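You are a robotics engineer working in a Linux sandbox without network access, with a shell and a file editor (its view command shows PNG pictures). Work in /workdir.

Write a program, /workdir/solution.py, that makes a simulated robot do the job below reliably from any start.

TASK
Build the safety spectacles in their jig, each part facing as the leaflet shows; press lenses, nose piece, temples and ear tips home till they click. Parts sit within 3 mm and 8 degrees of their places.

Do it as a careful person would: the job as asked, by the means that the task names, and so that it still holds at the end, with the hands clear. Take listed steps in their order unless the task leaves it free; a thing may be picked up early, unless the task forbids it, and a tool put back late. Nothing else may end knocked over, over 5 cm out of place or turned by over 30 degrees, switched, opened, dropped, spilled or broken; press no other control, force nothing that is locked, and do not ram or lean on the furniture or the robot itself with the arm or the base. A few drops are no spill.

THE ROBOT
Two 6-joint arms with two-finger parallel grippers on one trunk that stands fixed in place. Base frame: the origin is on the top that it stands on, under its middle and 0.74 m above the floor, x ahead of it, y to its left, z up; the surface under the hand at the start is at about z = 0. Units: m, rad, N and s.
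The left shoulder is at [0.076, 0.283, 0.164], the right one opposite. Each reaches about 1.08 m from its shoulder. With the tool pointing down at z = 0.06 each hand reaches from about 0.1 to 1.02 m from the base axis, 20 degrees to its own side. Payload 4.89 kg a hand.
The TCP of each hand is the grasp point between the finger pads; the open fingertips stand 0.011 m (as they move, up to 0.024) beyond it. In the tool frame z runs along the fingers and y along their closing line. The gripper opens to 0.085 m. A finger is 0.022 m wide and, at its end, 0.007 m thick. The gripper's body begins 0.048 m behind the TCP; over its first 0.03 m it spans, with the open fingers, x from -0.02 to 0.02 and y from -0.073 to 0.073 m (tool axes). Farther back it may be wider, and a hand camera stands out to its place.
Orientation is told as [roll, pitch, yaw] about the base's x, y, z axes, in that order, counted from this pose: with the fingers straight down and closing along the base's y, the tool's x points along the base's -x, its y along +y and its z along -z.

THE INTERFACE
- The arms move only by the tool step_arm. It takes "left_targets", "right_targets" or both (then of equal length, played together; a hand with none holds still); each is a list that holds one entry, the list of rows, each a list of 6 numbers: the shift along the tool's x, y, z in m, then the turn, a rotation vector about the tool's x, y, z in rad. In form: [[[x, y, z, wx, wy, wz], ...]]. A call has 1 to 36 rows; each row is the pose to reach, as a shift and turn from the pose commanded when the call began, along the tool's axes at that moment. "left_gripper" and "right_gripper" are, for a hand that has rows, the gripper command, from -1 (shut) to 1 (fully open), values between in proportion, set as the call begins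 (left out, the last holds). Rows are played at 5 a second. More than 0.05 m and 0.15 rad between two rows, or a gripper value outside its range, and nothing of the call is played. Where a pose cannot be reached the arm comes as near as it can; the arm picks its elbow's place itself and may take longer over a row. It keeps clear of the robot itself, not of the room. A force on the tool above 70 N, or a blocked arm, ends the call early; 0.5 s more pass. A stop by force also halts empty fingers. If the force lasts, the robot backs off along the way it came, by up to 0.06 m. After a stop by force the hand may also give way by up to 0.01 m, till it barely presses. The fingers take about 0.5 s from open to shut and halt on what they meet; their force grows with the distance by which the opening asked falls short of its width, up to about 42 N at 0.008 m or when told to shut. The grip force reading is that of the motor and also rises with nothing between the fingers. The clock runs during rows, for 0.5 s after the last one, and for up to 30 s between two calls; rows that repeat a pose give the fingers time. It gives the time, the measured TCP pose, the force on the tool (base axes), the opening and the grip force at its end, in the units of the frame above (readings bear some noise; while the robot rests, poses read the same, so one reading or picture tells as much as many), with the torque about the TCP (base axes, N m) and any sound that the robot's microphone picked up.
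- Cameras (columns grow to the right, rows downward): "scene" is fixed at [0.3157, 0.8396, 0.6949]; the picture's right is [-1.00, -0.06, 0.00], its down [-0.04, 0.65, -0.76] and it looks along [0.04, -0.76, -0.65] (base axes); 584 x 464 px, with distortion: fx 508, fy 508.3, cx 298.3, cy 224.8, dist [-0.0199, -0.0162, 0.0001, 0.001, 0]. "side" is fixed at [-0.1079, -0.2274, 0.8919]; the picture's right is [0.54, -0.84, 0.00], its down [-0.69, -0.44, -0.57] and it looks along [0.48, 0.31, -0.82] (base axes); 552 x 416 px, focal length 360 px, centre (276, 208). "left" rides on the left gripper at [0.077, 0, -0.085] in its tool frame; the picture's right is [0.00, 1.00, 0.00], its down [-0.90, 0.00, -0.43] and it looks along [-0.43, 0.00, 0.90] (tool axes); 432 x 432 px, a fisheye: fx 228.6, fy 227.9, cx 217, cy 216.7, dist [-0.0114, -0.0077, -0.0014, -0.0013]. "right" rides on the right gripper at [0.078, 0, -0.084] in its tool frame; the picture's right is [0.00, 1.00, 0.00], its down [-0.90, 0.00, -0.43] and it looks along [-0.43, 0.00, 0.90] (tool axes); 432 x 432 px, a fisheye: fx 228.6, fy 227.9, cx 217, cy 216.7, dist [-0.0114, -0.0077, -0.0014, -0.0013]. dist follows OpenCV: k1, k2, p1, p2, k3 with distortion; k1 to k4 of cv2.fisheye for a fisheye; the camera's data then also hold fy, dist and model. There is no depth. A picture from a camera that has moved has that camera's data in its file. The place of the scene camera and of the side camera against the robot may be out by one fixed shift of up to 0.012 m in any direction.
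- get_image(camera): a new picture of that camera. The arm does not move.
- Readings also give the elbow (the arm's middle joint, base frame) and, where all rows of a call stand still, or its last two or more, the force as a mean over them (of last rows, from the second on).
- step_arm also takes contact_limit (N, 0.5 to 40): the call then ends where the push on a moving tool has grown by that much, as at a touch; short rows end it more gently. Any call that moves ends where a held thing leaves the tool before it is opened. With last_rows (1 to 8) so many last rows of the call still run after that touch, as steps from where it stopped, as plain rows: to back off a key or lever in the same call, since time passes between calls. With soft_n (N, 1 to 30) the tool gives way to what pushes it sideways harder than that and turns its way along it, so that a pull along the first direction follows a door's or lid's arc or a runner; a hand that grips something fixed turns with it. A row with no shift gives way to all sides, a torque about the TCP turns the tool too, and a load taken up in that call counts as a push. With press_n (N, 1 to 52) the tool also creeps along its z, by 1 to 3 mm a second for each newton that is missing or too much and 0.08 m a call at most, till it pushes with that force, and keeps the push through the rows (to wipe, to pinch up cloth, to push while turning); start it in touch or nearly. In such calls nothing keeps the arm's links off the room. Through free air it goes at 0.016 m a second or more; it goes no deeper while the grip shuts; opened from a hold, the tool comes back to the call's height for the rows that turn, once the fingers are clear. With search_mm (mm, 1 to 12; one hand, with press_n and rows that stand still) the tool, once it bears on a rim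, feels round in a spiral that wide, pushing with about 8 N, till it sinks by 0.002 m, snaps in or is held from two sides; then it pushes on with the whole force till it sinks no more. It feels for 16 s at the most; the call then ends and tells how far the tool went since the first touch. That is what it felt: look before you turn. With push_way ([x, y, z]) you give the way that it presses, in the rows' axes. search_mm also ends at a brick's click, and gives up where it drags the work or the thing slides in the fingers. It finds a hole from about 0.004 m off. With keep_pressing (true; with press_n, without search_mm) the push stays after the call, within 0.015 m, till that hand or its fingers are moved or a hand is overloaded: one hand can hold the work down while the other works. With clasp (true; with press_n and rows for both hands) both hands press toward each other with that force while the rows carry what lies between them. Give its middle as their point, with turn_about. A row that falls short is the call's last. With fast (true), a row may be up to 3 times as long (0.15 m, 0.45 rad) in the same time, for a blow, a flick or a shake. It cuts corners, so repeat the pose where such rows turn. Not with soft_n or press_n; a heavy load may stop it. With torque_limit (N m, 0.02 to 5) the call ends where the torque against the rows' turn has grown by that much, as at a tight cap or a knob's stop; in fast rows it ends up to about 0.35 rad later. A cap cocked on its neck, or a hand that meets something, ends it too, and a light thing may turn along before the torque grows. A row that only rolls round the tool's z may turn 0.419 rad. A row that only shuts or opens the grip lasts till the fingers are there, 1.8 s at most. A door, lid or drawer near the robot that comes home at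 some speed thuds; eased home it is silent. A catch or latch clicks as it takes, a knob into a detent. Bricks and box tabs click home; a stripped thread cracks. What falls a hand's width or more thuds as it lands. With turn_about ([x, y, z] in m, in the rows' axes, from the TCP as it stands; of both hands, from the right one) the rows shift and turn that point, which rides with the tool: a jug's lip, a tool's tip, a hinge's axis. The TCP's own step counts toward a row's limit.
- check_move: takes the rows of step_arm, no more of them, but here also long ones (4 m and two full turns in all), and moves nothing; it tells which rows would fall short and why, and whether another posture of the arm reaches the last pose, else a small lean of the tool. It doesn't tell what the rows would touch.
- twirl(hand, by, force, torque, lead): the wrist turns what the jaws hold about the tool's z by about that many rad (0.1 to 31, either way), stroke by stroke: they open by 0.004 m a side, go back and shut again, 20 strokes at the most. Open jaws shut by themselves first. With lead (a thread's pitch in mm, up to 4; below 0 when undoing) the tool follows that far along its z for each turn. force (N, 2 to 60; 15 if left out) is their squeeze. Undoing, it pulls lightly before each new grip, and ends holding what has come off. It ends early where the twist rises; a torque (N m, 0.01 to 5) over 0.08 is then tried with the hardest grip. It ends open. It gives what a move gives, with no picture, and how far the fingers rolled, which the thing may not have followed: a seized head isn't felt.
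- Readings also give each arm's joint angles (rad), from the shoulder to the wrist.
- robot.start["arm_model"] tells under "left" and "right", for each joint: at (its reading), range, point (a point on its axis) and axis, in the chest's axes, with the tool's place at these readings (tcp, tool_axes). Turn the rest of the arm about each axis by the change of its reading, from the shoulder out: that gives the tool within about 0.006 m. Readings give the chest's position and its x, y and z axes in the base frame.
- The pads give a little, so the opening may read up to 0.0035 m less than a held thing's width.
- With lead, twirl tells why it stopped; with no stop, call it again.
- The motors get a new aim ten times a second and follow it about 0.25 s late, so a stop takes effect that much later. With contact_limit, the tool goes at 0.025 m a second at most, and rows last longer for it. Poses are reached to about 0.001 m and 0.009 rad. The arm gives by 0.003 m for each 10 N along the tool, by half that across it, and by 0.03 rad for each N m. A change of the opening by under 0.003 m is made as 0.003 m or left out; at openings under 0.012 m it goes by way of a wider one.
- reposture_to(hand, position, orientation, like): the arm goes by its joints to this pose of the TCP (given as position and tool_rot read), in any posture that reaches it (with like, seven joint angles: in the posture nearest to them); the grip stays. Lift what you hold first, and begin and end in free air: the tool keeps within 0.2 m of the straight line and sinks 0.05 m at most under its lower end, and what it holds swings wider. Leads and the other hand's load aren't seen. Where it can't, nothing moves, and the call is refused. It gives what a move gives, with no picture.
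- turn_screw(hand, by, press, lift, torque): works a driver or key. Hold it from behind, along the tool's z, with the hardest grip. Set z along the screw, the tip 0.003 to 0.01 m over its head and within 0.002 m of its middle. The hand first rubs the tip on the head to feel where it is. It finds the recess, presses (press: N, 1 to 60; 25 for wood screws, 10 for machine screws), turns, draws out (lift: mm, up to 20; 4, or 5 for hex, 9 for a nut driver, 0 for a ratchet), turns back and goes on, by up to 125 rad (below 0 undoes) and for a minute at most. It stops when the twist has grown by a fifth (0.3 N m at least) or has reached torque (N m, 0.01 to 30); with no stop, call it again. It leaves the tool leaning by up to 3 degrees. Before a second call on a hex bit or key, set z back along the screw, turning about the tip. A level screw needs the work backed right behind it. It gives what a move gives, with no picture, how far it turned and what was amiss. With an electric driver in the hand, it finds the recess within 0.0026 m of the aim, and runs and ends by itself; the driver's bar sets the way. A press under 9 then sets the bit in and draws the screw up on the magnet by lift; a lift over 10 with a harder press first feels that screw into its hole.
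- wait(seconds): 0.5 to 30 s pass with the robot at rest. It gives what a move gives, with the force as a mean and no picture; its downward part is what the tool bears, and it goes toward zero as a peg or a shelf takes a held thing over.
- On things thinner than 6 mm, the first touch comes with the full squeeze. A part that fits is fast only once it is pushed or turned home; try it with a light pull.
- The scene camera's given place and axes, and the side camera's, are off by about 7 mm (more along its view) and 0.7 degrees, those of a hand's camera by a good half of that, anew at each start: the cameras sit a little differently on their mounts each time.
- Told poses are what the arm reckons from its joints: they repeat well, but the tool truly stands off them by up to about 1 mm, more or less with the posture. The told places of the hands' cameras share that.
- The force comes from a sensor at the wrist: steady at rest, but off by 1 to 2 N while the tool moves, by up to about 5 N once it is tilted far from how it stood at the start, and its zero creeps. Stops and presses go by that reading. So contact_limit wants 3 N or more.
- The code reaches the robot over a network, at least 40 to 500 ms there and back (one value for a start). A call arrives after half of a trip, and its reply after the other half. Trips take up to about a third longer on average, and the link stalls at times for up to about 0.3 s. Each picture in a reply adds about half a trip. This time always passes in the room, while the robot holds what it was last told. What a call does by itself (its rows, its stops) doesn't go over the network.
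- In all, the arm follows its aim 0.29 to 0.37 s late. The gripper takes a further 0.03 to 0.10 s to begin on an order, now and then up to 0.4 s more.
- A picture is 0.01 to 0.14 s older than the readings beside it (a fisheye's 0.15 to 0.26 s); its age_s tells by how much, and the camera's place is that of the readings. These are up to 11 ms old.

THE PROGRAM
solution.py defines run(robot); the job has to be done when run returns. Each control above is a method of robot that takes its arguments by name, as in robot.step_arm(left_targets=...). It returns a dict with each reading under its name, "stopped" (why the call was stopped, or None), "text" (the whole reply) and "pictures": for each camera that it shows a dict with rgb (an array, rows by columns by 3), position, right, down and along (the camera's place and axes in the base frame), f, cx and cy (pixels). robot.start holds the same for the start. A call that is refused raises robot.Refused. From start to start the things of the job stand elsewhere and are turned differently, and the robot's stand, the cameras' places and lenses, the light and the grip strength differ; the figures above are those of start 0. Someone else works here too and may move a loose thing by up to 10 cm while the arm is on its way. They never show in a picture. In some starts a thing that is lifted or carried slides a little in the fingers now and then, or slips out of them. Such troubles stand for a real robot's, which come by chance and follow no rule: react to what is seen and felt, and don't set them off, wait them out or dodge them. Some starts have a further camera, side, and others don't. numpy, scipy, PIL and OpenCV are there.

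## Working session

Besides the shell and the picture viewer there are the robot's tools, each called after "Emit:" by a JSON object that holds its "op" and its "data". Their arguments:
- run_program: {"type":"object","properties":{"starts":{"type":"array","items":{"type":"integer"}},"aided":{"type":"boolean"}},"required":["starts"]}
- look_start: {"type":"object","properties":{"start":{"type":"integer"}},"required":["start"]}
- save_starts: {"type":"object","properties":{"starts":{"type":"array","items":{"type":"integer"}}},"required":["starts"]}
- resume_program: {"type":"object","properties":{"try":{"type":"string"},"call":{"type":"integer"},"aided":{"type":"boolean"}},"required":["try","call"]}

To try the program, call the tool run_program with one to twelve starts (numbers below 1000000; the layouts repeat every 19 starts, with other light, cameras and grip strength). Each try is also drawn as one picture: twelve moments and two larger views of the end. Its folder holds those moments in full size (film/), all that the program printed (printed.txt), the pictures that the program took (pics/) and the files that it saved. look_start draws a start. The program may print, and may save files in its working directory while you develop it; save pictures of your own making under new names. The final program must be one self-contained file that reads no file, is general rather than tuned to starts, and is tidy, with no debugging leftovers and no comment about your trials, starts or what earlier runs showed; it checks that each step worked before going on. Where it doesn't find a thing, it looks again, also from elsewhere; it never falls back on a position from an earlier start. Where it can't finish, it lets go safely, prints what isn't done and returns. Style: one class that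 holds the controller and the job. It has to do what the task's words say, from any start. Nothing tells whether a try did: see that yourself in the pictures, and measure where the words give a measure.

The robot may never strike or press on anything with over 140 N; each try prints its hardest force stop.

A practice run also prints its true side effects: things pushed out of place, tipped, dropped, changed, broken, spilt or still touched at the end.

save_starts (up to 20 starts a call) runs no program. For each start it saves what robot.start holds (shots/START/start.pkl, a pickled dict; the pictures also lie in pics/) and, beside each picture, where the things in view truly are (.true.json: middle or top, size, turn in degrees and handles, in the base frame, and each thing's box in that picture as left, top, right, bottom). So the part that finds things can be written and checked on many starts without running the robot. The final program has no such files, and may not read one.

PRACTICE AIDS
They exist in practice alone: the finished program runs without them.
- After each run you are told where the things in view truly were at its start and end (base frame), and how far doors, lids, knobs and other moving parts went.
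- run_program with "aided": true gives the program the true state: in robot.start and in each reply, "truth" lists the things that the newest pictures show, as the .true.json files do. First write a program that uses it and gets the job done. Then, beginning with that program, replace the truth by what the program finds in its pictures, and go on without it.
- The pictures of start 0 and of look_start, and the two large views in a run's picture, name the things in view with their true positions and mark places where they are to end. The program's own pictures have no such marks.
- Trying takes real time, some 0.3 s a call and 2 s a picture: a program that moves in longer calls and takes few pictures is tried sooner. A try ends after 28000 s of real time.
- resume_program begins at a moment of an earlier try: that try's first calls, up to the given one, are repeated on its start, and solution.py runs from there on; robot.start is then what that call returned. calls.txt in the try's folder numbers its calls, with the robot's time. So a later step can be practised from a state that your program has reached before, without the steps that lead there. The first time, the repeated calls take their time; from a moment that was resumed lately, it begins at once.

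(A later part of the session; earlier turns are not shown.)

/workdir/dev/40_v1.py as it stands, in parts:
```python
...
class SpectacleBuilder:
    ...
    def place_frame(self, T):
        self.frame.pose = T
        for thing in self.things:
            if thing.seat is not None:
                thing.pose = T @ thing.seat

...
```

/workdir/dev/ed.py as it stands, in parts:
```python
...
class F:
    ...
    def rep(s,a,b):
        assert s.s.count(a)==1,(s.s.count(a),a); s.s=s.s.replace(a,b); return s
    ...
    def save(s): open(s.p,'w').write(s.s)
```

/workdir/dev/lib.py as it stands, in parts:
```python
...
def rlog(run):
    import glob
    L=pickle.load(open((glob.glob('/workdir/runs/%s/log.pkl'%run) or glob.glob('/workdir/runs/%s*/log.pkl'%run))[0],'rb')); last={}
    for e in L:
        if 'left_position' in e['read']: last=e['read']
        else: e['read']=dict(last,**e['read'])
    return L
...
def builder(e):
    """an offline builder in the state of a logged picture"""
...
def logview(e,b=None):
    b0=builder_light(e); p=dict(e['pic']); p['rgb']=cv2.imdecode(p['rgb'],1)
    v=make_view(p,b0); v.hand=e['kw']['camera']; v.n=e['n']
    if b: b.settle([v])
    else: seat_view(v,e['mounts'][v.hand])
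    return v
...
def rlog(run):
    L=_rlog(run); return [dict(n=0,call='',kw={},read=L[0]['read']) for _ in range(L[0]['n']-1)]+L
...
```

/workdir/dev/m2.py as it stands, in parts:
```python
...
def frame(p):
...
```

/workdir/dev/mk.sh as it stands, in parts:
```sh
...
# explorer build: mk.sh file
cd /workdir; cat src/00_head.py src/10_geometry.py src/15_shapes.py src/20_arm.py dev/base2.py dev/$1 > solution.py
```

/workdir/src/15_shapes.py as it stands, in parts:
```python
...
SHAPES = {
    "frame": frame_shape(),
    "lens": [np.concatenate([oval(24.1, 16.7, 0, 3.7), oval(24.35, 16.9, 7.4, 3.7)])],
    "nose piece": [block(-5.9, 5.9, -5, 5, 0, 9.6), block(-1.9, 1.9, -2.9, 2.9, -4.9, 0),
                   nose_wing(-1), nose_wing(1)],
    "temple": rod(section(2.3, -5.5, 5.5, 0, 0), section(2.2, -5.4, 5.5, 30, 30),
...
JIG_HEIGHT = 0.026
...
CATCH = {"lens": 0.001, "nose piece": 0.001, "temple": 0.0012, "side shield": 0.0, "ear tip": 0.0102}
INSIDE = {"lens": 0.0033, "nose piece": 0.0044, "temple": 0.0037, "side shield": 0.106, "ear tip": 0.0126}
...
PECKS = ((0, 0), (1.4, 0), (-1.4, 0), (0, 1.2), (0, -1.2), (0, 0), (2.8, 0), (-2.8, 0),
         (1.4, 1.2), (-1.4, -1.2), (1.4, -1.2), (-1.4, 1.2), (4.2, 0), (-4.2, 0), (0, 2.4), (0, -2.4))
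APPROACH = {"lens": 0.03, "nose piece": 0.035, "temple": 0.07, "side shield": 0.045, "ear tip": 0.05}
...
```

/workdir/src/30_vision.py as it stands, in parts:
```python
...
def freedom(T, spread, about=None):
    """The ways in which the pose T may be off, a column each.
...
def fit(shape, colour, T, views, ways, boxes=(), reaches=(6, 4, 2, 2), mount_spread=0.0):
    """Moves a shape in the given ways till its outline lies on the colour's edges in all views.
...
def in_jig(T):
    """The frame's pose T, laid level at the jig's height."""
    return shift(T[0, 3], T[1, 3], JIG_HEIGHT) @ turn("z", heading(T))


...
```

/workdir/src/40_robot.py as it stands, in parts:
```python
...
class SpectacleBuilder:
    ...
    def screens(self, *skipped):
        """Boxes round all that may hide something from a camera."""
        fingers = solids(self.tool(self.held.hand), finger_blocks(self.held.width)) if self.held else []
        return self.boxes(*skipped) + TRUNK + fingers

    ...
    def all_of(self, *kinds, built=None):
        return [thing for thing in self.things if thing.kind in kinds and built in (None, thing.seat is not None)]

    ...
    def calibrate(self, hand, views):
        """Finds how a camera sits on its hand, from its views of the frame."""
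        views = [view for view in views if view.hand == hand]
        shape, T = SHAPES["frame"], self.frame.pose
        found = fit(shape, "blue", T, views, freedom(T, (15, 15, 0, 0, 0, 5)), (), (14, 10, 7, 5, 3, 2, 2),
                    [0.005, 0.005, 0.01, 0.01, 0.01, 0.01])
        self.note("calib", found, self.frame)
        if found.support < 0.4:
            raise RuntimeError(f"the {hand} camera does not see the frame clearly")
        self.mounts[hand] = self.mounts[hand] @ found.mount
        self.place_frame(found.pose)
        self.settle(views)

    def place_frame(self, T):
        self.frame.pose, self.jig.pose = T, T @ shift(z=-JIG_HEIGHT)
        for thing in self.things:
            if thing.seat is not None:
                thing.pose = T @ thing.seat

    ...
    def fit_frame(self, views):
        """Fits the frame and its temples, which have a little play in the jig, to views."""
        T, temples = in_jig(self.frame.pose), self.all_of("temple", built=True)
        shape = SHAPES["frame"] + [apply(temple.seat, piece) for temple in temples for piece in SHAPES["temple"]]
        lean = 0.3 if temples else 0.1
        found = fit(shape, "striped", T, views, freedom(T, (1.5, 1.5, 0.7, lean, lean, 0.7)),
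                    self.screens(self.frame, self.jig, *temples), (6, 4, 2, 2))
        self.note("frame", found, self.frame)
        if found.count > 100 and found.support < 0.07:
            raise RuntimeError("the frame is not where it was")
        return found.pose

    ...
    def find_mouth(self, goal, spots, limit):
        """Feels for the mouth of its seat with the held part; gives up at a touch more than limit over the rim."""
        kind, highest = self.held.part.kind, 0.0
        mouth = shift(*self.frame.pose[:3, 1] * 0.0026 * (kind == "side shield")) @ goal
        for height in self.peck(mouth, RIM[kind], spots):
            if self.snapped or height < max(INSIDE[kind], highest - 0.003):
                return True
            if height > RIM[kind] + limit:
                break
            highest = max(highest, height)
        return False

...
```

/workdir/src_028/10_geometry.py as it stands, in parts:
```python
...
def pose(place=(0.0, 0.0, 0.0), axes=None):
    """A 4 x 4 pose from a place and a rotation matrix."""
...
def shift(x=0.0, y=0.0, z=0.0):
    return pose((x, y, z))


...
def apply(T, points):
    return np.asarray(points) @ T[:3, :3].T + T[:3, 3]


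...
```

```bash
cd /workdir; sed -n 1,330p src/30_vision.py
```

```text
# ---------------------------------------------------------------- pictures

def ramp(value, zero, one):
    return np.clip((value - zero) / (one - zero), 0, 1).astype(np.float32)


def colour_maps(rgb):
    """How well each pixel fits each colour of the job, with the green mat as the reference."""
    red, green, blue = np.log(cv2.GaussianBlur(rgb, (0, 0), 0.5) + 4).transpose(2, 0, 1)
    mat = (green - red > 0.4) & (green - blue > 0.05) & (green > 3.5)
    level = np.median(green)
    if mat.sum() > 2000:
        level = np.median(green[mat])
        red = red - np.clip(np.median((red - green)[mat]) + 0.68, -0.08, 0.08)
        blue = blue - np.clip(np.median((blue - green)[mat]) + 0.18, -0.08, 0.08)
    redder, greener = red - green - 0.45 * (green - blue), green - (red + blue) / 2
    maps = {"blue": ramp(blue - np.maximum(red, green), 0.12, 0.32),
            "orange": ramp(red - green, 0.15, 0.38) * ramp(redder, -0.15, 0.0),
            "amber": ramp(green - blue, 0.4, 0.8) * ramp(red - green, -0.15, 0.0) * ramp(redder, 0.1, -0.05),
            "solid": np.maximum(ramp(greener, 0.33, 0.2), ramp(red - green, -0.4, -0.25)),
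            "cool": cv2.medianBlur(cv2.GaussianBlur(1.3 * blue - 0.3 * red - green, (0, 0), 0.6), 3),
            "green": cv2.GaussianBlur(greener, (0, 0), 0.6), "light": green - level}
    maps["deep amber"] = maps["amber"] * ramp(green - blue, 0.6, 1.6)
    maps["striped"] = np.minimum(maps["blue"] + maps["orange"], 1)
    # In shadow a thin blue rod is only a dark line, and in glare it is pale.
    line = cv2.morphologyEx(maps["light"], cv2.MORPH_BLACKHAT, np.ones((7, 7), np.uint8))
    pale = ramp(maps["cool"], 0.04, 0.2)
    maps["faint"] = np.maximum(maps["striped"], 0.55 * np.maximum(ramp(line, 0.25, 0.6), pale))
    return {name: image.astype(np.float16) for name, image in maps.items()}


def pixels(view, points):
    """Where points, given in a hand camera's own axes, show in its fisheye picture."""
    radius = np.hypot(points[..., 0], points[..., 1]) + 1e-12
    angle = np.arctan2(radius, points[..., 2])
    a2, k = np.minimum(angle * angle, 1.7), view.dist
    bent = angle * (1 + a2 * (k[0] + a2 * (k[1] + a2 * (k[2] + a2 * k[3]))))
    return points[..., :2] * (bent / radius)[..., None] * view.focal + view.centre


def sample(image, uv):
    """The image's values at the pixels uv; zero outside it."""
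    flat = uv.reshape(-1, 2).astype(np.float32)
    grid = np.concatenate([flat, np.zeros((256 - len(flat) % 256, 2), np.float32)])
    values = cv2.remap(np.asarray(image, np.float32), grid.reshape(-1, 256, 2), None, cv2.INTER_LINEAR)
    return values.reshape(len(grid), -1)[:len(flat)].reshape(uv.shape[:-1] + image.shape[2:])


def outline(view, shape, T, spacing=2.0):
    """Points on the outline of a shape whose pose in the camera's axes is T.

    Gives for each point the two corners it lies between, its share of the way, and the outward
    direction in the picture.
    """
    corners = apply(T, np.concatenate(shape))
    sight = corners.mean(0) / norm(corners.mean(0))
    right = np.cross([0.0, 1.0, 0.0], sight)
    right /= norm(right)
    depth = np.maximum(corners @ sight, 0.35 * norm(corners, axis=1))
    fine = 2.0
    flat = corners @ np.array([right, np.cross(sight, right)]).T / depth[:, None]
    flat = ((flat - flat.min(0)) * view.focal[0] * fine + 8).astype(np.float32)
    filled = np.zeros(flat.max(0).astype(int)[::-1] + 9, np.uint8)
    first, second, count = [], [], 0
    for piece in shape:
        hull = cv2.convexHull(flat[count:count + len(piece)], returnPoints=False)[:, 0] + count
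        cv2.fillConvexPoly(filled, (flat[hull] * 16).astype(np.int32), 1, shift=4)
        first.append(hull)
        second.append(np.roll(hull, -1))
        count += len(piece)
    first, second = np.concatenate(first), np.concatenate(second)
    sides = flat[second] - flat[first]
    lengths = norm(sides, axis=1) + 1e-9
    ends = np.cumsum(lengths)
    at = np.arange(0.5 * spacing * fine, ends[-1] - 1e-3, spacing * fine)
    side = np.searchsorted(ends, at)
    share = (1 - (ends[side] - at) / lengths[side])[:, None]
    first, second = first[side], second[side]
    outward = sides[side][:, ::-1] * [1, -1] / lengths[side, None]
    beyond = np.rint(flat[first] + share * sides[side] + 1.5 * fine * outward).astype(int)
    free = filled[beyond[:, 1], beyond[:, 0]] == 0
    first, second, share = first[free], second[free], share[free]
    way = corners[second] - corners[first]
    points = corners[first] + share * way
    tangent = pixels(view, points + 1e-3 * way) - pixels(view, points)
    return first, second, share, tangent[:, ::-1] * [1, -1] / (norm(tangent, axis=1)[:, None] + 1e-15)


def find_edges(view, likeness, uv, outward, reach):
    """How far along outward from uv a coloured area ends, in pixels, and how clearly (0 to 1)."""
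    steps = np.arange(-reach - 3, reach + 3.01, 0.5)
    line = uv[:, None] + steps[None, :, None] * outward[:, None]
    total = np.cumsum(sample(likeness, line), axis=1)
    middle = np.arange(6, len(steps) - 6)
    drop = (total[:, middle - 1] - total[:, middle - 6] - total[:, middle + 5] + total[:, middle]) / 5
    best = np.argmax(drop * (1 - 0.4 * (steps[middle] / reach) ** 2), axis=1)
    offset, clear = steps[middle][best], drop[np.arange(len(uv)), best]
    near = np.arange(-2.25, 2.3, 0.5)
    for _ in range(2):
        line = uv[:, None] + (offset[:, None] + near)[..., None] * outward[:, None]
        colour = sample(view.rgb, line)
        inner, outer = colour[:, :2].mean(1), colour[:, -2:].mean(1)
        contrast = ((inner - outer) ** 2).sum(1)
        cover = ((colour - outer[:, None]) * (inner - outer)[:, None]).sum(2) / (contrast[:, None] + 1e-6)
        offset = offset + np.clip(0.5 * cover[:, 1:-1].sum(1) - 2.0, -1, 1) * contrast / (contrast + 60)
    seen = sample(view.open, line).min(1) > 0.99
    return offset, np.clip(2.5 * clear - 0.4, 0, 1) * contrast / (contrast + 100) * seen, seen


def hidden(eye, points, boxes):
    """Which of the points have one of the boxes between them and the eye."""
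    behind = np.zeros(len(points), bool)
    if not boxes or not len(points):
        return behind
    poses, half, extent = packed(boxes)
    low, high = np.minimum(points.min(0), eye), np.maximum(points.max(0), eye)
    near = ((poses[:, :3, 3] + extent > low) & (poses[:, :3, 3] - extent < high)).all(1)
    way = (points - eye).T.astype(np.float32)
    short = 1 - 0.002 / norm(way, axis=0)
    for T, size in zip(poses[near], half[near]):
        start, pace = (eye - T[:3, 3]) @ T[:3, :3], 1 / (T[:3, :3].T.astype(np.float32) @ way + 1e-9)
        middle, span = -start.astype(np.float32)[:, None] * pace, size.astype(np.float32)[:, None] * np.abs(pace)
        enter, leave = (middle - span).max(0), (middle + span).min(0)
        behind |= (enter < leave) & (leave > 0) & (enter < short)
    return behind


def freedom(T, spread, about=None):
    """The ways in which the pose T may be off, a column each.

    The spread is three mm and three degrees, along and round the axes of the pose about.
    """
    about = pose(T[:3, 3]) if about is None else about
    axes = about[:3, :3]
    ways = np.block([[axes, np.cross(axes.T, T[:3, 3] - about[:3, 3]).T], [np.zeros((3, 3)), axes]])
    return ways * np.concatenate([np.array(spread[:3]) * MM, np.radians(spread[3:])])


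def edge_terms(view, camera, shape, colour, T, boxes, reach):
    """For each visible point of an outline: how it moves with the thing and with the camera,
    how far off the edge in the picture is, and how clear that edge is."""
    local = inverse(camera) @ T
    facing = local[:3, 2] @ local[:3, 3] / norm(local[:3, 3])
    if colour == "amber" and abs(facing) > 0.75:
        # Seen at a glancing angle, the wall of a lens is pale: only its nearer face shows.
        shape, colour = [np.split(shape[0], 2)[int(facing < 0)] * (0.983, 0.976, 1)], "deep amber"
    corners = np.concatenate(shape)
    first, second, share, outward = outline(view, shape, local)
    points = apply(local, corners[first] + share * (corners[second] - corners[first]))
    uv, placed = pixels(view, points), apply(camera, points)
    offset, weight, seen = find_edges(view, view.maps["faint" if colour == "striped" else colour], uv, outward, reach)
    seen &= ~hidden(camera[:3, 3], placed, boxes)
    slope = np.column_stack([((pixels(view, points + step) - uv) * outward).sum(1) / 1e-5
                             for step in 1e-5 * np.eye(3)])
    outer = slope @ camera[:3, :3].T
    return np.column_stack([outer, np.cross(placed - T[:3, 3], outer), -slope, -np.cross(points, slope),
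                            offset, weight])[seen]


def fit(shape, colour, T, views, ways, boxes=(), reaches=(6, 4, 2, 2), mount_spread=0.0):
    """Moves a shape in the given ways till its outline lies on the colour's edges in all views.

    With mount_spread, the camera's seat on the hand is found as well. The support is the share of
    the visible outline that has an edge under it, and count the number of its points.
    """
    start, moved = T, np.zeros(12)
    ways = np.block([[ways, np.zeros((6, 6))], [np.zeros((6, 6)), np.eye(6) * mount_spread]])
    for reach in reaches:
        mount = twist((ways @ moved)[6:])
        terms = np.concatenate([edge_terms(view, view.camera @ mount, shape, colour, T, boxes, reach)
                                for view in views])
        slopes, offset, clear = terms[:, :12] @ ways, terms[:, 12], terms[:, 13]
        step = np.zeros(12)
        for scale in (0.6, 0.4, 0.25, 0.25, 0.25):
            weight = clear / (1 + ((slopes @ step - offset) / (scale * reach)) ** 2)
            normal = slopes.T @ (slopes * weight[:, None]) + np.eye(12)
            step = np.linalg.solve(normal, slopes.T @ (weight * offset) - moved)
        moved = moved + step
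        T = nudge(start, (ways @ moved)[:6])
    support = (np.minimum(2 * clear, 1) * ramp(np.abs(slopes @ step - offset), 1.5, 0.5)).sum()
    return SimpleNamespace(pose=T, mount=twist((ways @ moved)[6:]), count=len(terms),
                           support=support / max(len(terms), 12))


def project(view, points):
    return pixels(view, apply(inverse(view.camera), points))


def sight_lines(view, uv):
    """The directions, in the camera's own axes, in which the pixels uv look."""
    flat = (uv - view.centre) / view.focal
    bent = norm(flat, axis=-1, keepdims=True) + 1e-12
    angle, k = bent, view.dist
    for _ in range(3):
        angle = bent / (1 + sum(k[n] * angle ** (2 * n + 2) for n in range(4)))
    return np.concatenate([flat / bent * np.sin(angle), np.cos(angle)], axis=-1)


def silhouette(view, shape, T):
    """The pixels that a shape covers."""
    image = np.zeros(view.open.shape, np.uint8)
    local = inverse(view.camera) @ T
    for piece in shape:
        points = apply(local, piece)
        if np.ptp(piece, axis=0).max() > 0.08:
            points = np.linspace(points[:, None], points[None], 9).reshape(-1, 3)
            points = points[points[:, 2] > 0.3 * norm(points, axis=1)]
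            if len(points) < 3:
                continue
        cv2.fillConvexPoly(image, cv2.convexHull(np.rint(pixels(view, points) * 16).astype(np.int32)), 1, shift=4)
    return image


def lattice(low, high, step):
    axes = (np.arange(a, b + 1e-9, step).astype(np.float32) for a, b in zip(low, high))
    return np.stack(np.meshgrid(*axes, indexing="ij", copy=False), -1)


def votes(views, colour, points, boxes=(), radius=0.0005):
    """The mean fit of a colour within a radius of points, over the views that show them, and their number."""
    total = 0
    for view in views:
        width = 1 + int(np.ceil(2 * radius * view.focal[0] / view.camera[2, 3]))
        image = cv2.dilate(view.maps[colour] * view.open, np.ones((width, width), np.uint8))
        vote = sample(np.dstack([image * view.open, view.open]), project(view, points))
        total = total + (vote * ~hidden(view.camera[:3, 3], points, boxes)[:, None] if boxes else vote)
    return total[..., 0] / (total[..., 1] + 1e-6), total[..., 1]


def match_flat(views, colour, height, patches, yaws, taken=()):
    """The best place on the table for a pattern of (x0, x1, y0, y1 in mm, weight) patches."""
    step = 0.003
    points = lattice((*TABLE[0], height), (*TABLE[1], height), step)[:, :, 0]
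    share, count = votes(views, colour, points, radius=0)
    field = ((2 * share - 1) * np.minimum(count, 1)).astype(np.float32)
    for T, half in taken:
        field[(np.abs(apply(inverse(T), points))[..., :2] < half[:2] + 0.004).all(-1)] = -0.3
    size = np.ceil(max(np.hypot(*np.abs(patch[:4]).reshape(2, 2).max(1)) for patch in patches) * MM / step) * step
    around = lattice((-size, -size, 0), (size, size, 0), step)[:, :, 0]
    best = (-np.inf, None)
    for yaw in yaws:
        x, y = np.moveaxis(apply(turn("z", -yaw), around)[..., :2] / MM, -1, 0)
        pattern = np.zeros(x.shape, np.float32)
        for x0, x1, y0, y1, weight in patches:
            pattern[(x0 <= x) & (x <= x1) & (y0 <= y) & (y <= y1)] = weight
        score = cv2.filter2D(field, -1, pattern / np.abs(pattern).sum(), borderType=cv2.BORDER_CONSTANT)
        if score.max() > best[0]:
            best = score.max(), pose(points.reshape(-1, 3)[score.argmax()] * [1, 1, 0]) @ turn("z", yaw)
    return best


def make_view(picture, balls):
    """A picture with its camera's data; balls fill the robot as it stood."""
    left, _, right = np.linalg.svd(np.array([picture[axis] for axis in ("right", "down", "along")], float).T)
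    return SimpleNamespace(
        rgb=picture["rgb"], maps=colour_maps(np.asarray(picture["rgb"], np.float32)), balls=balls,
        told=pose(picture["position"], left @ right),
        focal=np.array([picture["f"], picture["fy"]]), centre=np.array([picture["cx"], picture["cy"]]),
        dist=np.array(picture["dist"]))


def seat_view(view, mount):
    """Gives a view its true place and marks the pixels that the robot leaves open."""
    view.camera = view.told @ mount
    mask = np.zeros(view.rgb.shape[:2], np.uint8)
    cv2.circle(mask, tuple(np.rint(view.centre).astype(int)), int(1.02 * view.focal[0]), 1, -1)
    centres = apply(inverse(view.camera), view.balls[:, :3])
    distance, radius = norm(centres, axis=1), view.balls[:, 3]
    shown = (distance > radius + 0.02) & (centres[:, 2] > 0.2 * distance)
    sizes = 1.1 * view.focal[0] * np.arcsin(radius[shown] / distance[shown]) + 1.5
    for (u, v), size in zip(16 * pixels(view, centres[shown]), 16 * sizes):
        cv2.circle(mask, (int(u), int(v)), int(size), 0, -1, shift=4)
    view.open = mask.astype(np.float32)
    return view


def in_jig(T):
    """The frame's pose T, laid level at the jig's height."""
    return shift(T[0, 3], T[1, 3], JIG_HEIGHT) @ turn("z", heading(T))


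def find_frame(views):
    """The frame's pose: of the places that look like it, that whose outline fits the most views."""
    rims = [(-80, 80, -30, 30, -0.3), (-71, 71, -21, 21, 1), (-55, -11, -14, 14, -0.5), (11, 55, -14, 14, -0.5),
            (-7, 7, -21, 1, -0.5), (-72, -62, -21, 0, -0.5), (62, 72, -21, 0, -0.5)]
    taken, fits = [], []
    for _ in range(3):
        rough = in_jig(match_flat(views, "blue", 0.03, rims, range(-180, 180, 6), taken)[1])
        taken += solids(rough, BULK["frame"][:1])
        fits += [fit(SHAPES["frame"], "blue", T, views, freedom(T, (20, 20, 10, 0, 0, 5)), (), (8, 5, 3))
                 for T in (rough, rough @ turn("z", 180))]
    return in_jig(max(fits, key=lambda found: found.support * found.count).pose)


def find_leaflet(views):
    edge = [(-240, 240, -18, 30, -1), (-210, 210, 0, 30, 1)]
    return match_flat(views, "solid", 0.0, edge, range(-130, -49, 3))[1] @ turn("x", -27)


def find_plate(views, taken):
    return match_flat(views, "solid", 0.011, [(-100, 100, -85, 85, -2), (-85, 85, -70, 70, 1)],
                      range(0, 180, 4), taken)


def cover(view, things, margin):
    """The pixels that things cover, and those up to margin pixels from them."""
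    image = np.zeros(view.open.shape, np.uint8)
    for thing in things:
        image |= silhouette(view, SHAPES[thing.kind], thing.pose)
    return grown(image, margin)


def grown(image, margin):
    return cv2.dilate(image, np.ones((2 * margin + 1,) * 2, np.uint8))


def shade_view(view, plates):
    """Adds the colour of the smoked shields: cooler than whatever surface lies behind them, and not bright."""
    cool, green, light = (view.maps[name].astype(np.float32) for name in ("cool", "green", "light"))
    behind = np.zeros(cool.shape, np.uint8)
    for plate in sorted(plates, key=lambda plate: -norm((plate.pose - view.camera)[:3, 3])):
        for piece, surface in zip(SHAPES[plate.kind], SURFACES[plate.kind]):
            behind[silhouette(view, [piece], plate.pose) > 0] = surface
    excess = np.ones_like(cool)
    for surface, (usual, slope) in enumerate(COOLNESS):
        over, own = cool - usual - slope * light, (behind == surface).astype(np.uint8)
        if (own * view.open).sum() > 1500:
            over -= np.clip(np.median(over[own * view.open > 0]), -0.03, 0.03)
```

```bash
cd /workdir; cat dev/lib.py | head -120; cat dev/wrap.py; cat dev/r.sh; cat dev/dbg.py
```

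```text
import glob as _g
for _f in sorted(_g.glob('/workdir/src/*.py')): exec(compile(open(_f).read(),_f,'exec'))
from show import load
from mont import mont
from cam import View
def mkview(pic):
    R=np.array([pic['right'],pic['down'],pic['along']],float).T; u,_,vt=np.linalg.svd(R)
    op=np.zeros(pic['rgb'].shape[:2],np.float32); cv2.circle(op,(int(pic['cx']),int(pic['cy'])),int(pic['f']*1.02),1,-1)
    return SimpleNamespace(rgb=pic['rgb'].astype(np.float32),told=pose(pic['position'],u@vt),focal=np.array([pic['f'],pic['fy']]),centre=np.array([pic['cx'],pic['cy']]),dist=np.array(pic['dist']),open=op)
def draw(view,shape,T,sc=4,pad=15,col=(0,255,255)):
    i,j,s,n=outline(view,shape,T); C=np.concatenate(shape); uv=pixels(view,apply(T,C[i]+s*(C[j]-C[i])))
    lo=np.clip(uv.min(0)-pad,0,9999).astype(int); hi=(uv.max(0)+pad).astype(int)
    im=cv2.resize(np.clip(view.rgb[lo[1]:hi[1],lo[0]:hi[0],::-1],0,255).astype(np.uint8),None,fx=sc,fy=sc,interpolation=cv2.INTER_CUBIC)
    for p in uv: cv2.circle(im,tuple(np.rint((p-lo+0.5)*sc-0.5).astype(int)),1,col,-1)
    return im
def shapefit(views,likes,build,x0,sig,reaches=(8,5,3,2,2,2)):
    """build(x)-> shape, list of camera-from-object poses"""
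    x0=np.array(x0,float); x=x0.copy(); sig=np.array(sig,float)
    for reach in reaches:
        shape,Ts=build(x); C=np.concatenate(shape); obs=[]
        for v,l,T in zip(views,likes,Ts):
            i,j,s,n=outline(v,shape,T); uv=pixels(v,apply(T,C[i]+s*(C[j]-C[i]))); o,w,_=find_edges(v,l,uv,n,reach)
            obs.append((i,j,s,n,uv+o[:,None]*n,w))
        def res(x):
            shape,Ts=build(x); C=np.concatenate(shape)
            return np.concatenate([((pixels(v,apply(T,C[i]+s*(C[j]-C[i])))-t)*n).sum(1) for v,T,(i,j,s,n,t,w) in zip(views,Ts,obs)])
        W=np.concatenate([o[5] for o in obs]); r=res(x)
        J=np.array([(res(x+e)-r)/0.01 for e in np.diag(sig*0.01)]).T; dz=np.zeros(len(x))
        for _ in range(5):
            w=W/(1+((r+J@dz)/(0.25*reach))**2)
            H=J.T@(J*w[:,None])+np.eye(len(x)); dz=-np.linalg.solve(H,J.T@(w*r)+(x-x0)/sig)
        x=x+dz*sig
    r=res(x); print('median px',np.median(np.abs(r[W>0.3])),'n',(W>0.3).sum(),'of',len(W))
    return x,np.sqrt(np.diag(np.linalg.inv(H)))*sig
import pickle,time,sys,re
ARM=eval(re.search(r'^ARM= (.*)$',open('/workdir/dev/base2.py').read(),re.M).group(1))
ARMS={h:arm_build(ARM[h],np.array([0,0,.164])) for h in HANDS}
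TRUNKB=link_balls([(np.array([0,0,0.]),np.array([0,0,.04]),.05),(np.array([-.07,0,.085]),np.array([.045,0,.085]),.033),(np.array([0,0,.1]),np.array([-.13,0,.7]),.022)])
def oldview(l):
    b=[TRUNKB]
    for h in HANDS:
        b+=[link_balls(posture(ARMS[h],l['tool'][h]).links),carry(l['tool'][h],hand_balls(l['read'][h+'_width']))]
    v=make_view(l['pic'],np.concatenate(b)); v.hand=l['cam']; v.name=l['name']; return v
def alltruth(L):
    T={}
    for l in L:
        for t in l['truth'] or []: T[(t['name'],tuple(t.get('centre',())))]=t
    return [T[k] for k in sorted(T)]
def overlay(v,extra=None):
    im=v.rgb[:,:,::-1].copy(); im[v.open<0.5]=im[v.open<0.5]*0.6+[100,0,100]; return np.clip(im,0,255).astype(np.uint8)
def P3(T): return np.round(T[:3,3]*1000,1).tolist(),round(heading(T),1),round(tilt(T),1)
def rlog(run):
    import glob
    L=pickle.load(open((glob.glob('/workdir/runs/%s/log.pkl'%run) or glob.glob('/workdir/runs/%s*/log.pkl'%run))[0],'rb')); last={}
    for e in L:
        if 'left_position' in e['read']: last=e['read']
        else: e['read']=dict(last,**e['read'])
    return L
_GR={}
def builder(e):
    """an offline builder in the state of a logged picture"""
    start=dict(e['read']); start['arm_model']=ARM; start['chest position']=[0.0001,0,.164]
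    b=SpectacleBuilder(SimpleNamespace(start=start))
    b.things=[SimpleNamespace(**t) for t in e['things']]; b.mounts=dict(e['mounts']); b.clutter=e['clutter']
    b.frame=([t for t in b.things if t.kind=='frame']+[None])[0]
    b.jig=([t for t in b.things if t.kind=='jig']+[None])[0]; b.robot.check_move=lambda **k:{'text':''}
    if e.get('held') and 'index' in e['held']: b.held=SimpleNamespace(**e['held'],part=b.things[e['held']['index']])
    for h in HANDS: b.openings[h]=min(start[h+'_width'],WIDEST)
    return b
def logview(e,b=None):
    b0=builder_light(e); p=dict(e['pic']); p['rgb']=cv2.imdecode(p['rgb'],1)
    v=make_view(p,b0); v.hand=e['kw']['camera']; v.n=e['n']
    if b: b.settle([v])
    else: seat_view(v,e['mounts'][v.hand])
    return v
def toolof(read,h): return pose(read[h+'_position'],Rotation.from_euler('xyz',read[h+'_tool_rot']).as_matrix())@DOWN
def builder_light(e):
    b=[TRUNK_BALLS]
    for h in HANDS:
        T=toolof(e['read'],h); hb=carry(T,hand_balls(e['read'][h+'_width'])); b+=[link_balls(posture(ARMS[h],T).links),hb[hb[:,3]>.005] if e.get('held') and e['held']['hand']==h else hb]
    return np.concatenate(b)
NM={'safety lens':'lens','safety frame temple':'temple','safety frame front':'frame','temple holder':'holder'}
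def truepose(t):
    k=NM.get(t['name'],t['name']); T=turn('z',t['yaw'])
    if k=='nose piece' and t['tilt']==15: T=T@turn('x',15)
    T[:3,3]=np.array(t['centre'])-centre(k,T)+([0,0,.003] if k=='temple' else 0); return T
_rlog=rlog
def rlog(run):
    L=_rlog(run); return [dict(n=0,call='',kw={},read=L[0]['read']) for _ in range(L[0]['n']-1)]+L
exec(open('/workdir/dev/dbg.py').read())


# ======== development wrapper: logging only
import pickle, time, traceback
_NM={'safety lens':'lens','safety frame temple':'temple','safety frame front':'frame','temple holder':'holder'}
_F=open('notes.txt','w')
def _say(*a): print(*a,file=_F,flush=True)
class _Spy:
    rel=None; seen={}
    def __init__(s,robot): s.r=robot; s.start=robot.start; s.log=[]; s.truth=[]; s.n=0; s.b=None; s.Refused=robot.Refused; s.t=0; s.events=[]
    def __getattr__(s,name):
        def call(**kw):
            was=kw
            if name=='step_arm': kw=_meddle(s,kw)
            r=getattr(s.r,name)(**kw)
            if kw is not was: r=dict(r,stopped='the held thing left the tool')
            s.n+=1; s.t=r.get('time',s.t)
            e=dict(n=s.n,call=name,kw=kw,read={k:v for k,v in r.items() if k not in('pictures','arm_model')})
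            if name=='get_image':
                p=dict(r['pictures'][kw['camera']]); p['rgb']=cv2.imencode('.jpg',p['rgb'],[cv2.IMWRITE_JPEG_QUALITY,98,cv2.IMWRITE_JPEG_SAMPLING_FACTOR,cv2.IMWRITE_JPEG_SAMPLING_FACTOR_444])[1]; e['pic']=p; s.truth=r.get('truth') or []
                b=s.b; e['things']=[dict(vars(t)) for t in b.things]; e['mounts']=dict(b.mounts); e['clutter']=b.clutter; e['where']=[f.name for f in traceback.extract_stack()][-6:-1]
                e['held']=b.held and dict(kind=b.held.part.kind,tool=b.held.tool,hand=b.held.hand,width=b.held.width,index=[t is b.held.part for t in b.things].index(True))
            elif name=='check_move':
                if 'every row' not in r['text']: _say('   ?',s.n,r['text'][:170])
            else:
                ex=[l[:140] for l in r['text'].split('\n') if not l.startswith(('head pan','left_','right_','chest','time','left joints','right joints')) and 'changed by as much' not in l and l!='heard: snap' and 'stops so far' not in l]
                if ex: _say('   !',s.n,ex)
                s.watch(r)
            s.log.append(e); return r
        return call
    def watch(s,r):
        b=s.b; tr=[x for x in r.get('truth') or [] if 'centre' in x]; mine=None
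        if b.held:
            h=b.held.hand; T=pose(r[h+'_position'],Rotation.from_euler('xyz',r[h+'_tool_rot']).as_matrix())@DOWN
            P=T@inverse(b.held.tool); m=centre(b.held.part.kind,P)
            c=[x for x in tr if _NM.get(x['name'],x['name'])==b.held.part.kind]
            if c:
                mine=min(c,key=lambda x:norm(x['centre']-m)); rel=apply(inverse(T),mine['centre'])*1000
                if s.rel is not None and norm(rel-s.rel)>2: _say('   SLID',s.n,b.held.part.kind,np.round(rel-s.rel,1).tolist(),'y%d t%d'%((heading(P)-mine['yaw']+180)%360-180,tilt(P)-mine['tilt']),'w %.1f'%(r[h+'_width']*1000)); s.rel=rel; s.events.append('slid%d'%s.n)
                if s.rel is None: s.rel=rel
        else: s.rel=None
        now={}
        for x in tr: now.setdefault(x['name'],[]).append(x['centre'])
            old=s.seen.get(k)
            if old and len(old)==len(v) and not(b.held and _NM.get(k,k)==b.held.part.kind):
                for c in v:
                    d=min(norm(np.subtract(c,o)) for o in old)
                    if d>0.0035: _say('   MOVED',s.n,k,'by %d to'%(d*1000),np.round(np.array(c)*1000).astype(int).tolist()); s.events.append('moved%d'%s.n)
        s.seen=now
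_DROPS=[]
def _meddle(spy,kw):
    b=spy.b
    if not(b and b.held and b.held.part.kind in _DROPS and {'line_up','travel'}<={f.name for f in traceback.extract_stack()}): return kw
    _DROPS.remove(b.held.part.kind); h=b.held.hand; rows=kw[h+'_targets'][0]; n=1+int(len(rows)*np.random.default_rng(int(spy.t*100)).random())
    spy.r.step_arm(**{h+'_targets':[rows[:n]]}); spy.r.step_arm(**{h+'_targets':[[[0.]*6]*3],h+'_gripper':2*(b.held.width+.012)/WIDEST-1}); spy.n+=2
    spy.log+=[dict(spy.log[-1],n=spy.n-k) for k in (1,0)]; _say('   DROP TEST',spy.n)
    return {h+'_targets':[[[0.]*6]*3],h+'_gripper':-1}
def _err(spy,t):
    c=[x for x in spy.truth if _NM.get(x['name'],x['name'])==t.kind]
    if not c or t.kind not in HOLDS: return ''
    m=centre(t.kind,t.pose)-t.pose[:3,2]*(.003 if t.kind=='temple' else 0); x=min(c,key=lambda x:norm(x['centre']-m))
    return 'err %s y%d t%d'%(np.round((m-x['centre'])*1000,1).tolist(),round((heading(t.pose)-x['yaw']+180)%360-180),round(tilt(t.pose)-x['tilt']))
def _note(self,tag,a=None,part=None,**more):
    spy=self.robot; o=' '.join('%s %.1f'%(k,v if k=='push' else v*1000) for k,v in more.items())
    if tag=='plan': o='%s %s lean %d/%d w %.1f open %.0f cost %.1f score %.2f %s %s'%(part.kind,a.hand,180-tilt(part.pose@a.tool),180-tilt(a.end@a.tool),a.width*1000,a.opening*1000,a.cost,part.score,'' if a.building else 'VIA TABLE',_err(spy,part))
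    elif tag=='trouble': o='#### '+str(a)
    elif a is not None: o='sup %.2f n %d moved %s %s'%(a.support,a.count,np.round(between(part.pose,a.pose)*1000,1).tolist(),_err(spy,SimpleNamespace(kind=part.kind,pose=a.pose)))
    _say(' ' if tag!='plan' else '',spy.n,tag,o,'snap' if tag=='press' and self.snapped else '')
SpectacleBuilder.note=_note
_stock=SpectacleBuilder.take_stock
def _take(self,views):
    _stock(self,views); spy=self.robot; keep=spy.truth; spy.truth=[x for e in [e for e in spy.log if 'pic' in e][-8:] for x in e['read'].get('truth') or []][::-1]
    _say(spy.n,'stock',' | '.join('%s %.2f %s'%(t.kind[:4],t.score,_err(spy,t)[4:] or np.round(t.pose[:2,3]*1000).tolist()) for t in self.things if t.seat is None and t.kind in HOLDS),'clutter',len(self.clutter)); spy.truth=keep
SpectacleBuilder.take_stock=_take
PATIENCE=5
def run(robot):
    spy=_Spy(robot); t0=time.time(); c0=time.process_time()
    try:
        spy.b=SpectacleBuilder(spy); spy.b.build()
    except Exception: print(traceback.format_exc()[-700:])
    pickle.dump(spy.log,open('log.pkl','wb'))
    print('END built %d calls %d sim %d real %d cpu %d'%(sum(t.seat is not None for t in spy.b.things),spy.n,spy.t,time.time()-t0,time.process_time()-c0),' '.join(spy.events[:6]))
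#!/bin/bash
# r.sh: runs python from stdin with lib loaded
cd /workdir/dev; export OMP_NUM_THREADS=1 OPENBLAS_NUM_THREADS=1
(echo "from lib import *"; cat) > /workdir/dev/_tmp_$$.py; python /workdir/dev/_tmp_$$.py "$@"; rm -f /workdir/dev/_tmp_$$.py
def redo(run,n,kind):
    """state after the examine that ends at or before call n"""
    L=rlog(run); P=[e for e in L[:n] if 'pic' in e and 'examine' in e['where']][-3:]; b=builder(P[-1]); V=[logview(e,b) for e in P]
    v=V[0]; part=min(b.all_of(kind,built=False),key=lambda t:norm(project(v,centre(kind,t.pose)[None])[0]-v.centre))
    feed=[V,[]]; b.look_round=lambda *a,**k:feed.pop(0); b.examine(v.hand,part)
    tr=min([x for x in P[-1]['read']['truth'] if NM.get(x['name'],x['name'])==kind],key=lambda x:norm(x['centre']-centre(kind,part.pose)))
    print(run,[e['n'] for e in P],np.round(centre(kind,part.pose)*1000,1),'rest %.0f %d'%rest_angle(kind,part.pose),'tilt %.0f'%tilt(part.pose),'z-axis',np.round(part.pose[:3,2],2),'score %.2f'%part.score,'true',tr['centre'],tr['yaw'],tr['tilt'])
    return b,part,V
def why(b,part):
    kind=part.kind; goal=b.seat_pose(kind,b.steps_left()[0][1]); start=shift(z=.0012)@part.pose
    sp=[b.space(h,part,other_at=b.parking(OTHER[h],part)) for h in HANDS]; G=grips(kind)
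    tk=roomy(kind,start,G,sp[0].pack); bl=roomy(kind,goal,[g for g in G if g.builds],sp[0].pack)
    print('grips',len(G),'takers',len(tk),sorted({g.group for g in tk}),'\nbuilders',len(bl),sorted({g.group for g in bl}))
    for s in sp:
        print(s.hand,'start ok',sorted({(*g.group,r) for g in tk[::2] for r in (0,180) if b.passable(s,start@g.tool@turn('z',r),wide_enough(kind,start,g,SPARE),APPROACH[kind])}))
        print(s.hand,'end ok',sorted({(*g.group,r) for g in bl[::3] for r in (0,180) if b.passable(s,goal@g.tool@turn('z',r),wide_enough(kind,goal,g,SPARE),.06)}))
    t0=time.time(); p=b.plan(part,goal,list(HANDS)); print('plan',p and (p.hand,p.building,round(180-tilt(part.pose@p.tool)),round(180-tilt(p.end@p.tool)),p.width),'%.1f'%(time.time()-t0)); return p
```

```bash
cd /workdir/dev; ls ../runs | tr '\n' ' '; ./r.sh <<'E'
import glob,os
rows=[]
for d in sorted(glob.glob('/workdir/runs/031_start*')+glob.glob('/workdir/runs/028_start*')):
    run=os.path.basename(d)
    try: L=rlog(run)
    except Exception as ex: print(run,'no log'); continue
    P=[e for e in L if 'pic' in e]
    first=[e for e in P if 'examine' in e['where']][0]
    anchor=in_jig(builder(first).frame.pose)
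    for e in P:
        if e['where'][-2]!='line_up': continue
        b=builder(e); v=logview(e,b)
        tr=[x for x in e['read']['truth'] if x['name']=='safety frame front']
        if not tr: continue
        s=b.frame.pose[:3,3]-v.camera[:3,3]; el=np.degrees(np.arcsin(-s[2]/norm(s))); h=s*[1,1,0]/norm(s[:2]); c=np.cross([0,0,1],h)
        temples=b.all_of("temple",built=True)
        shape=SHAPES["frame"]+[apply(t.seat,p) for t in temples for p in SHAPES["temple"]]
        lean=.3 if temples else .1; out=[]
        ab=pose(anchor[:3,3],np.array([h,c,[0,0,1]]).T)
        for T,sp in ((in_jig(b.frame.pose),(1.5,1.5,.7,lean,lean,.7)),(anchor,(1.5,1.5,.7,lean,lean,.7)),(anchor,(.3,.3,.3,.1,.1,.15)),(anchor,(.1,1.5,.7,lean,lean,.7))):
            f=fit(shape,'striped',T,[v],freedom(T,sp,ab),b.screens(b.frame,b.jig,*temples),(6,4,2,2))
            # error where the held part goes
            z={'ear tip':.115,'side shield':.115}.get(e['held']['kind'],0)
            er=(apply(f.pose,(0,0,z))-tr[0]['centre'])*1000; out+=[er@h,er@c]
        rows.append((el,e['held']['kind'],run,e['n'],f.count,out))
pickle.dump(rows,open('/tmp/ff.pkl','wb'))
for lo,hi in ((0,35),(35,45),(45,55),(55,65),(65,90)):
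  for tall in (0,1):
    R=np.array([r[5] for r in rows if lo<=r[0]<hi and (r[1] in('ear tip','side shield'))==tall])
    if len(R): print(lo,hi,'tall' if tall else 'low',len(R),'rms',np.round(np.sqrt((R**2).mean(0)),2),'max',np.round(np.abs(R).max(0),1))
E
```

```text
002_start0 003_start0 004_start0 005_start0 005_start1 005_start2 005_start3 005_start4 005_start5 005_start6 006_start0 007_start0 008_start0 009_start0 010_start0 011_start0 012_start0 013_start0 014_start0 015_start0 016_start0 017_start0 018_start0 019_start1 019_start2 019_start3 020_start0 020_start1 020_start2 020_start3 021_start3 022_start3 023_start0 023_start1 023_start2 023_start3 023_start7 023_start9 024_start0 024_start10 024_start12 024_start13 024_start2 024_start26 024_start4 024_start5 024_start6 024_start8 025_start4 026_start11 026_start12 026_start14 026_start15 026_start20 026_start22 026_start4 026_start5 026_start6 026_start7 026_start8 026_start9 027_start10 027_start13 027_start14 027_start15 027_start16 027_start17 027_start18 027_start22 027_start4 027_start5 027_start7 027_start9 028_start0 028_start1 028_start11 028_start12 028_start13 028_start2 028_start3 028_start5 028_start6 028_start7 028_start8 028_start9 029_start7 030_start7 031_start1 031_start10 031_start11 031_start14 031_start15 031_start16 031_start17 031_start18 031_start19 031_start2 031_start4 031_start7 0 35 low 5 rms [1.69 0.51 1.64 0.53 0.37 0.46 0.22 0.55] max [2.8 0.8 2.4 0.8 0.5 0.7 0.3 0.8]
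0 35 tall 6 rms [4.79 0.54 4.01 0.55 1.16 0.58 1.33 0.67] max [5.4 0.8 4.7 0.8 1.3 0.8 1.5 0.9]
35 45 low 3 rms [1.45 0.54 1.46 0.53 1.18 0.46 0.71 0.56] max [1.8 0.9 1.8 0.9 1.4 0.7 1.  0.8]
35 45 tall 5 rms [3.26 0.65 2.7  0.65 0.3  0.54 0.43 0.74] max [3.8 0.9 3.3 0.9 0.4 0.7 0.6 1. ]
45 55 low 23 rms [0.83 0.52 0.83 0.52 0.77 0.51 0.71 0.52] max [1.5 1.  1.5 1.  1.1 1.1 1.2 1.1]
45 55 tall 1 rms [0.44 1.38 0.86 1.35 0.25 1.14 0.12 1.42] max [0.4 1.4 0.9 1.4 0.2 1.1 0.1 1.4]
55 65 low 2 rms [0.45 0.43 0.44 0.44 0.48 0.5  0.63 0.44] max [0.5 0.5 0.5 0.5 0.5 0.5 0.7 0.5]
55 65 tall 6 rms [0.76 0.41 0.78 0.41 0.86 0.36 0.79 0.41] max [1.1 0.6 1.1 0.6 1.1 0.6 1.1 0.6]
65 90 low 92 rms [0.83 0.9  0.82 0.9  0.7  0.8  0.64 1.  ] max [2.4 2.3 2.3 2.5 1.5 2.  1.3 2.6]
65 90 tall 72 rms [1.05 1.05 1.03 1.04 0.82 0.98 0.93 1.03] max [2.6 2.4 2.5 2.4 1.7 2.1 2.  2.3]
```

```bash
cd /workdir/dev; python - <<'E'
from ed import F
f=F('src/40_robot.py')
f.rep('''        self.mounts[hand] = self.mounts[hand] @ found.mount
        self.place_frame(found.pose)
''','''        self.mounts[hand] = self.mounts[hand] @ found.mount
        self.jig.pose = found.pose @ shift(z=-JIG_HEIGHT)
        self.place_frame(found.pose)
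''')
f.rep('''        self.frame.pose, self.jig.pose = T, T @ shift(z=-JIG_HEIGHT)
''','''        self.frame.pose = T
''')
f.rep('''        """Fits the frame and its temples, which have a little play in the jig, to views."""
        T, temples = in_jig(self.frame.pose), self.all_of("temple", built=True)
''','''        """Fits the frame and its temples, which have a little play in the jig, to views.

        A single view from the side tells little about depth, so it is trusted less.
        """
        T, temples = in_jig(self.jig.pose), self.all_of("temple", built=True)
        sight = (views[0].camera - T)[:3, 3]
        trust = 1.0 if len(views) > 1 or sight[2] > 0.75 * norm(sight) else 0.2
''')
f.rep('''freedom(T, (1.5, 1.5, 0.7, lean, lean, 0.7)),
                    self.screens(self.frame, self.jig, *temples), (6, 4, 2, 2))''','''trust * freedom(T, (1.5, 1.5, 0.7, lean, lean, 0.7)),
                    self.screens(self.frame, self.jig, *temples), (6, 4, 2, 2))''')
f.rep('''            if self.snapped or height < max(INSIDE[kind], highest - 0.003):
                return True
''','''            beside = kind == "ear tip" and height < 0.5 * CATCH[kind]
            if self.snapped or not beside and height < max(INSIDE[kind], highest - 0.003):
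                return True
''')
f.save()
f=F('src/15_shapes.py')
f.rep('''(4.2, 0), (-4.2, 0), (0, 2.4), (0, -2.4))''','''(4.2, 0), (-4.2, 0), (0, 2.4), (0, -2.4),
         (5.6, 0), (-5.6, 0))''')
f.save()
E
grep -n "jig.pose" ../src/*.py; cat hx.py | head -150
```

```text
../src/40_robot.py:290:        self.jig.pose = found.pose @ shift(z=-JIG_HEIGHT)
../src/40_robot.py:321:        taken = solids(self.jig.pose, BULK["jig"][:1])
../src/40_robot.py:431:        T, temples = in_jig(self.jig.pose), self.all_of("temple", built=True)
"""kinematic harness: hx.py layouts... (rN = random variant)"""
from lib import *
from truth import truth
import os
VERB=os.environ.get('V')
class Fake:
    Refused=KeyError
    def __init__(s):
        s.T={'left':hand_pose((.6,.35,.35)),'right':hand_pose((.55,-.14,.35))}; s.w={h:.085 for h in HANDS}; s.rows=0; s.calls=0
        s.start=dict(s.read(),arm_model=ARM); s.start['chest position']=[0,0,.164]
    def read(s):
        r=dict(stopped=None,text='')
        for h in HANDS: r[h+'_position']=s.T[h][:3,3]; r[h+'_tool_rot']=Rotation.from_matrix((s.T[h]@DOWN)[:3,:3]).as_euler('xyz'); r[h+'_width']=s.w[h]; r[h+'_contact_force']=[0,0,0]
        return r
    def step_arm(s,**k):
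        h='left' if 'left_targets' in k else 'right'; rows=k[h+'_targets'][0]; s.T[h]=s.T[h]@twist(np.array(rows[-1])); s.rows+=len(rows); s.calls+=1
        s.w[h]=(k[h+'_gripper']+1)/2*WIDEST
        if s.w[h]<1e-6: s.w[h]=s.b.curw
        return s.read()
    def check_move(s,**k): s.calls+=1; return dict(text='')
def layout(i):
    T=truth(i); g=lambda n:[t for t in T if t['name']==n]; out=[]
    f=g('safety frame front'); c=f[0]['centre'] if f else np.add(g('sealed poly bag box')[0]['centre'],[-.38,.52,0])
    F=shift(c[0],c[1],.026)@turn('z',-90); out+=[('frame',F),('jig',F@shift(z=-.026))]
    l=g('leaflet')[0]; out.append(('leaflet',pose([*l['centre'][:2],0])@turn('z',l['yaw'])@shift(y=-.095)@turn('x',-27)))
    for n,k,loc in (('safety lens','lens rest',(0,.031)),('safety frame temple','holder',(-.06,.002))):
        ts=g(n); m=np.mean([t['centre'] for t in ts],0); out.append((k,pose([*m[:2],0])@turn('z',ts[0]['yaw'])@shift(-loc[0],-loc[1])))
    for n in ('safety lens','safety frame temple','ear tip','nose piece','side shield'):
        for t in g(n):
            k=NM.get(n,n); P=truepose(t)
            if k=='side shield' and t['tilt']>45: P=turn('z',t['yaw'])@turn('y',90); P[:3,3]=np.array([*t['centre'][:2],.0046])-centre(k,P)
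            if k=='nose piece': P=truepose(dict(t,tilt=15,centre=[*t['centre'][:2],.0062]))
            out.append((k,P))
    return out
def randomise(out,seed,kinds=('side shield','nose piece'),lying=0.15):
    rg=np.random.default_rng(seed); keep=[o for o in out if o[0] not in kinds]
    for k,_ in [o for o in out if o[0] in kinds]:
        while True:
            rest=RESTS[k][rg.integers(1,len(RESTS[k]))] if (rg.random()<lying and (k!='nose piece' or lying>.5)) or k in('temple','ear tip') else RESTS[k][0]
            P=turn('z',rg.uniform(-180,180))@rest; p=np.array([rg.uniform(.1,.46),rg.uniform(-.35,.3),0]); P[:3,3]=(p-centre(k,P))*[1,1,0]; P=shift(z=-apply(P,skin(k))[:,2].min())@P
            pk=packed(TRUNK+[b for kk,T in keep for b in solids(T,BULK[kk])])
            if clearance(np.pad(apply(P,skin(k)),((0,0),(0,1))),pk)>.004 and min(norm((p-a.base)[:2]) for a in ARMS.values())>.14: keep.append((k,P)); break
    return keep
class B(SpectacleBuilder):
    curw=0.01
    def note(s,tag,a=None,part=None,**m):
        if tag=='plan': s.curw=a.width; s.out.append('%s%s%s%d/%d%s'%(part.kind[:4],':',a.hand[0],180-tilt(part.pose@a.tool),180-tilt(a.end@a.tool),'' if a.building else '(VIA)')+('^' if getattr(a,'short',0) else ''))
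        if tag=='shove' and VERB: print('   shove',m)
        if tag=='trouble': s.out.append('####'+str(a)); s.bad+=1
        if VERB and tag in('plan','trouble'): print('   ',s.out[-1],part and P3(part.pose),'%.1f'%(time.time()-s.t0))
        if s.bad>1: raise StopIteration
    def look(s,hand): s.pics+=1; return SimpleNamespace(camera=s.aims[hand]@pose(CAMERA),hand=hand)
    def get_bearings(s):
        s.overview()
        for k,T in s.lay: s.add(k,T)
        s.frame,s.jig=s.things[:2]; s.clutter=[]; s.clutter=s.backdrop() if hasattr(s,'backdrop') else []
        for h in HANDS[::-1]: s.park(OTHER[h]); s.look_round(h,s.frame,4,distance=.125)
    def take_stock(s,v): pass
    def search(s,kind,views,low,high,step,skipped=None):
        if len(views)<2: s.out.append('views%d'%len(views))
        return [(1.,skipped.pose)] if len(views)>1 else []
    def refine(s,*a): pass
    def shove(s,part):
        r=SpectacleBuilder.shove(s,part); s.out.append("SHOVE%d"%r); return r
    def fit_frame(s,v): return s.frame.pose
    def fit_held(s,*a,**k): return SimpleNamespace(pose=s.held.part.pose,support=1.,count=100)
    def press(s,*a,**k): s.snapped=True; return True
    def feel(s,hand,T,stride,force=4): s.play(hand,straight(s.aims[hand],T,stride)); return False
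    def peck(s,goal,rim,spots):
        h=CATCH[s.held.part.kind] if s.held.part.kind!='side shield' else .1
        s.play(s.held.hand,straight(s.aims[s.held.hand],shift(z=h)@goal)); yield h
    def set_down(s,T):
        p=s.held; SpectacleBuilder.set_down(s,T); p.part.pose=T
def fit(shape,colour,T,*a,**k): return SimpleNamespace(pose=T,support=1.,count=100)
import lib; lib.fit=fit
def go(lay,name):
    r=Fake(); b=B(r); r.b=b; b.lay=lay; b.out=[]; b.bad=0; b.pics=0; b.t0=time.time()
    import io,contextlib
    try:
        with contextlib.redirect_stdout(sys.stdout if VERB else io.StringIO()): b.build()
    except StopIteration: pass
    n=len(b.all_of(*HOLDS,built=True))
    print(name,'OK ' if n==9 and not b.bad else 'BAD',n,'rows',r.rows,'calls',r.calls,'pics',b.pics,'cpu %.0f'%(time.time()-b.t0),' '.join(b.out),flush=True); return b
if __name__=='__main__':
    for a in sys.argv[1:]:
        if a[0]=='r': go(randomise(layout(int(a[1:])%19),int(a[1:])),a)
        elif a[0]=='d': n=int(a[1:]); go(randomise(layout(n%19),n,('lens','nose piece','temple','ear tip')[n%4:][:1],1.),a)
        else: go(layout(int(a)),a)
```

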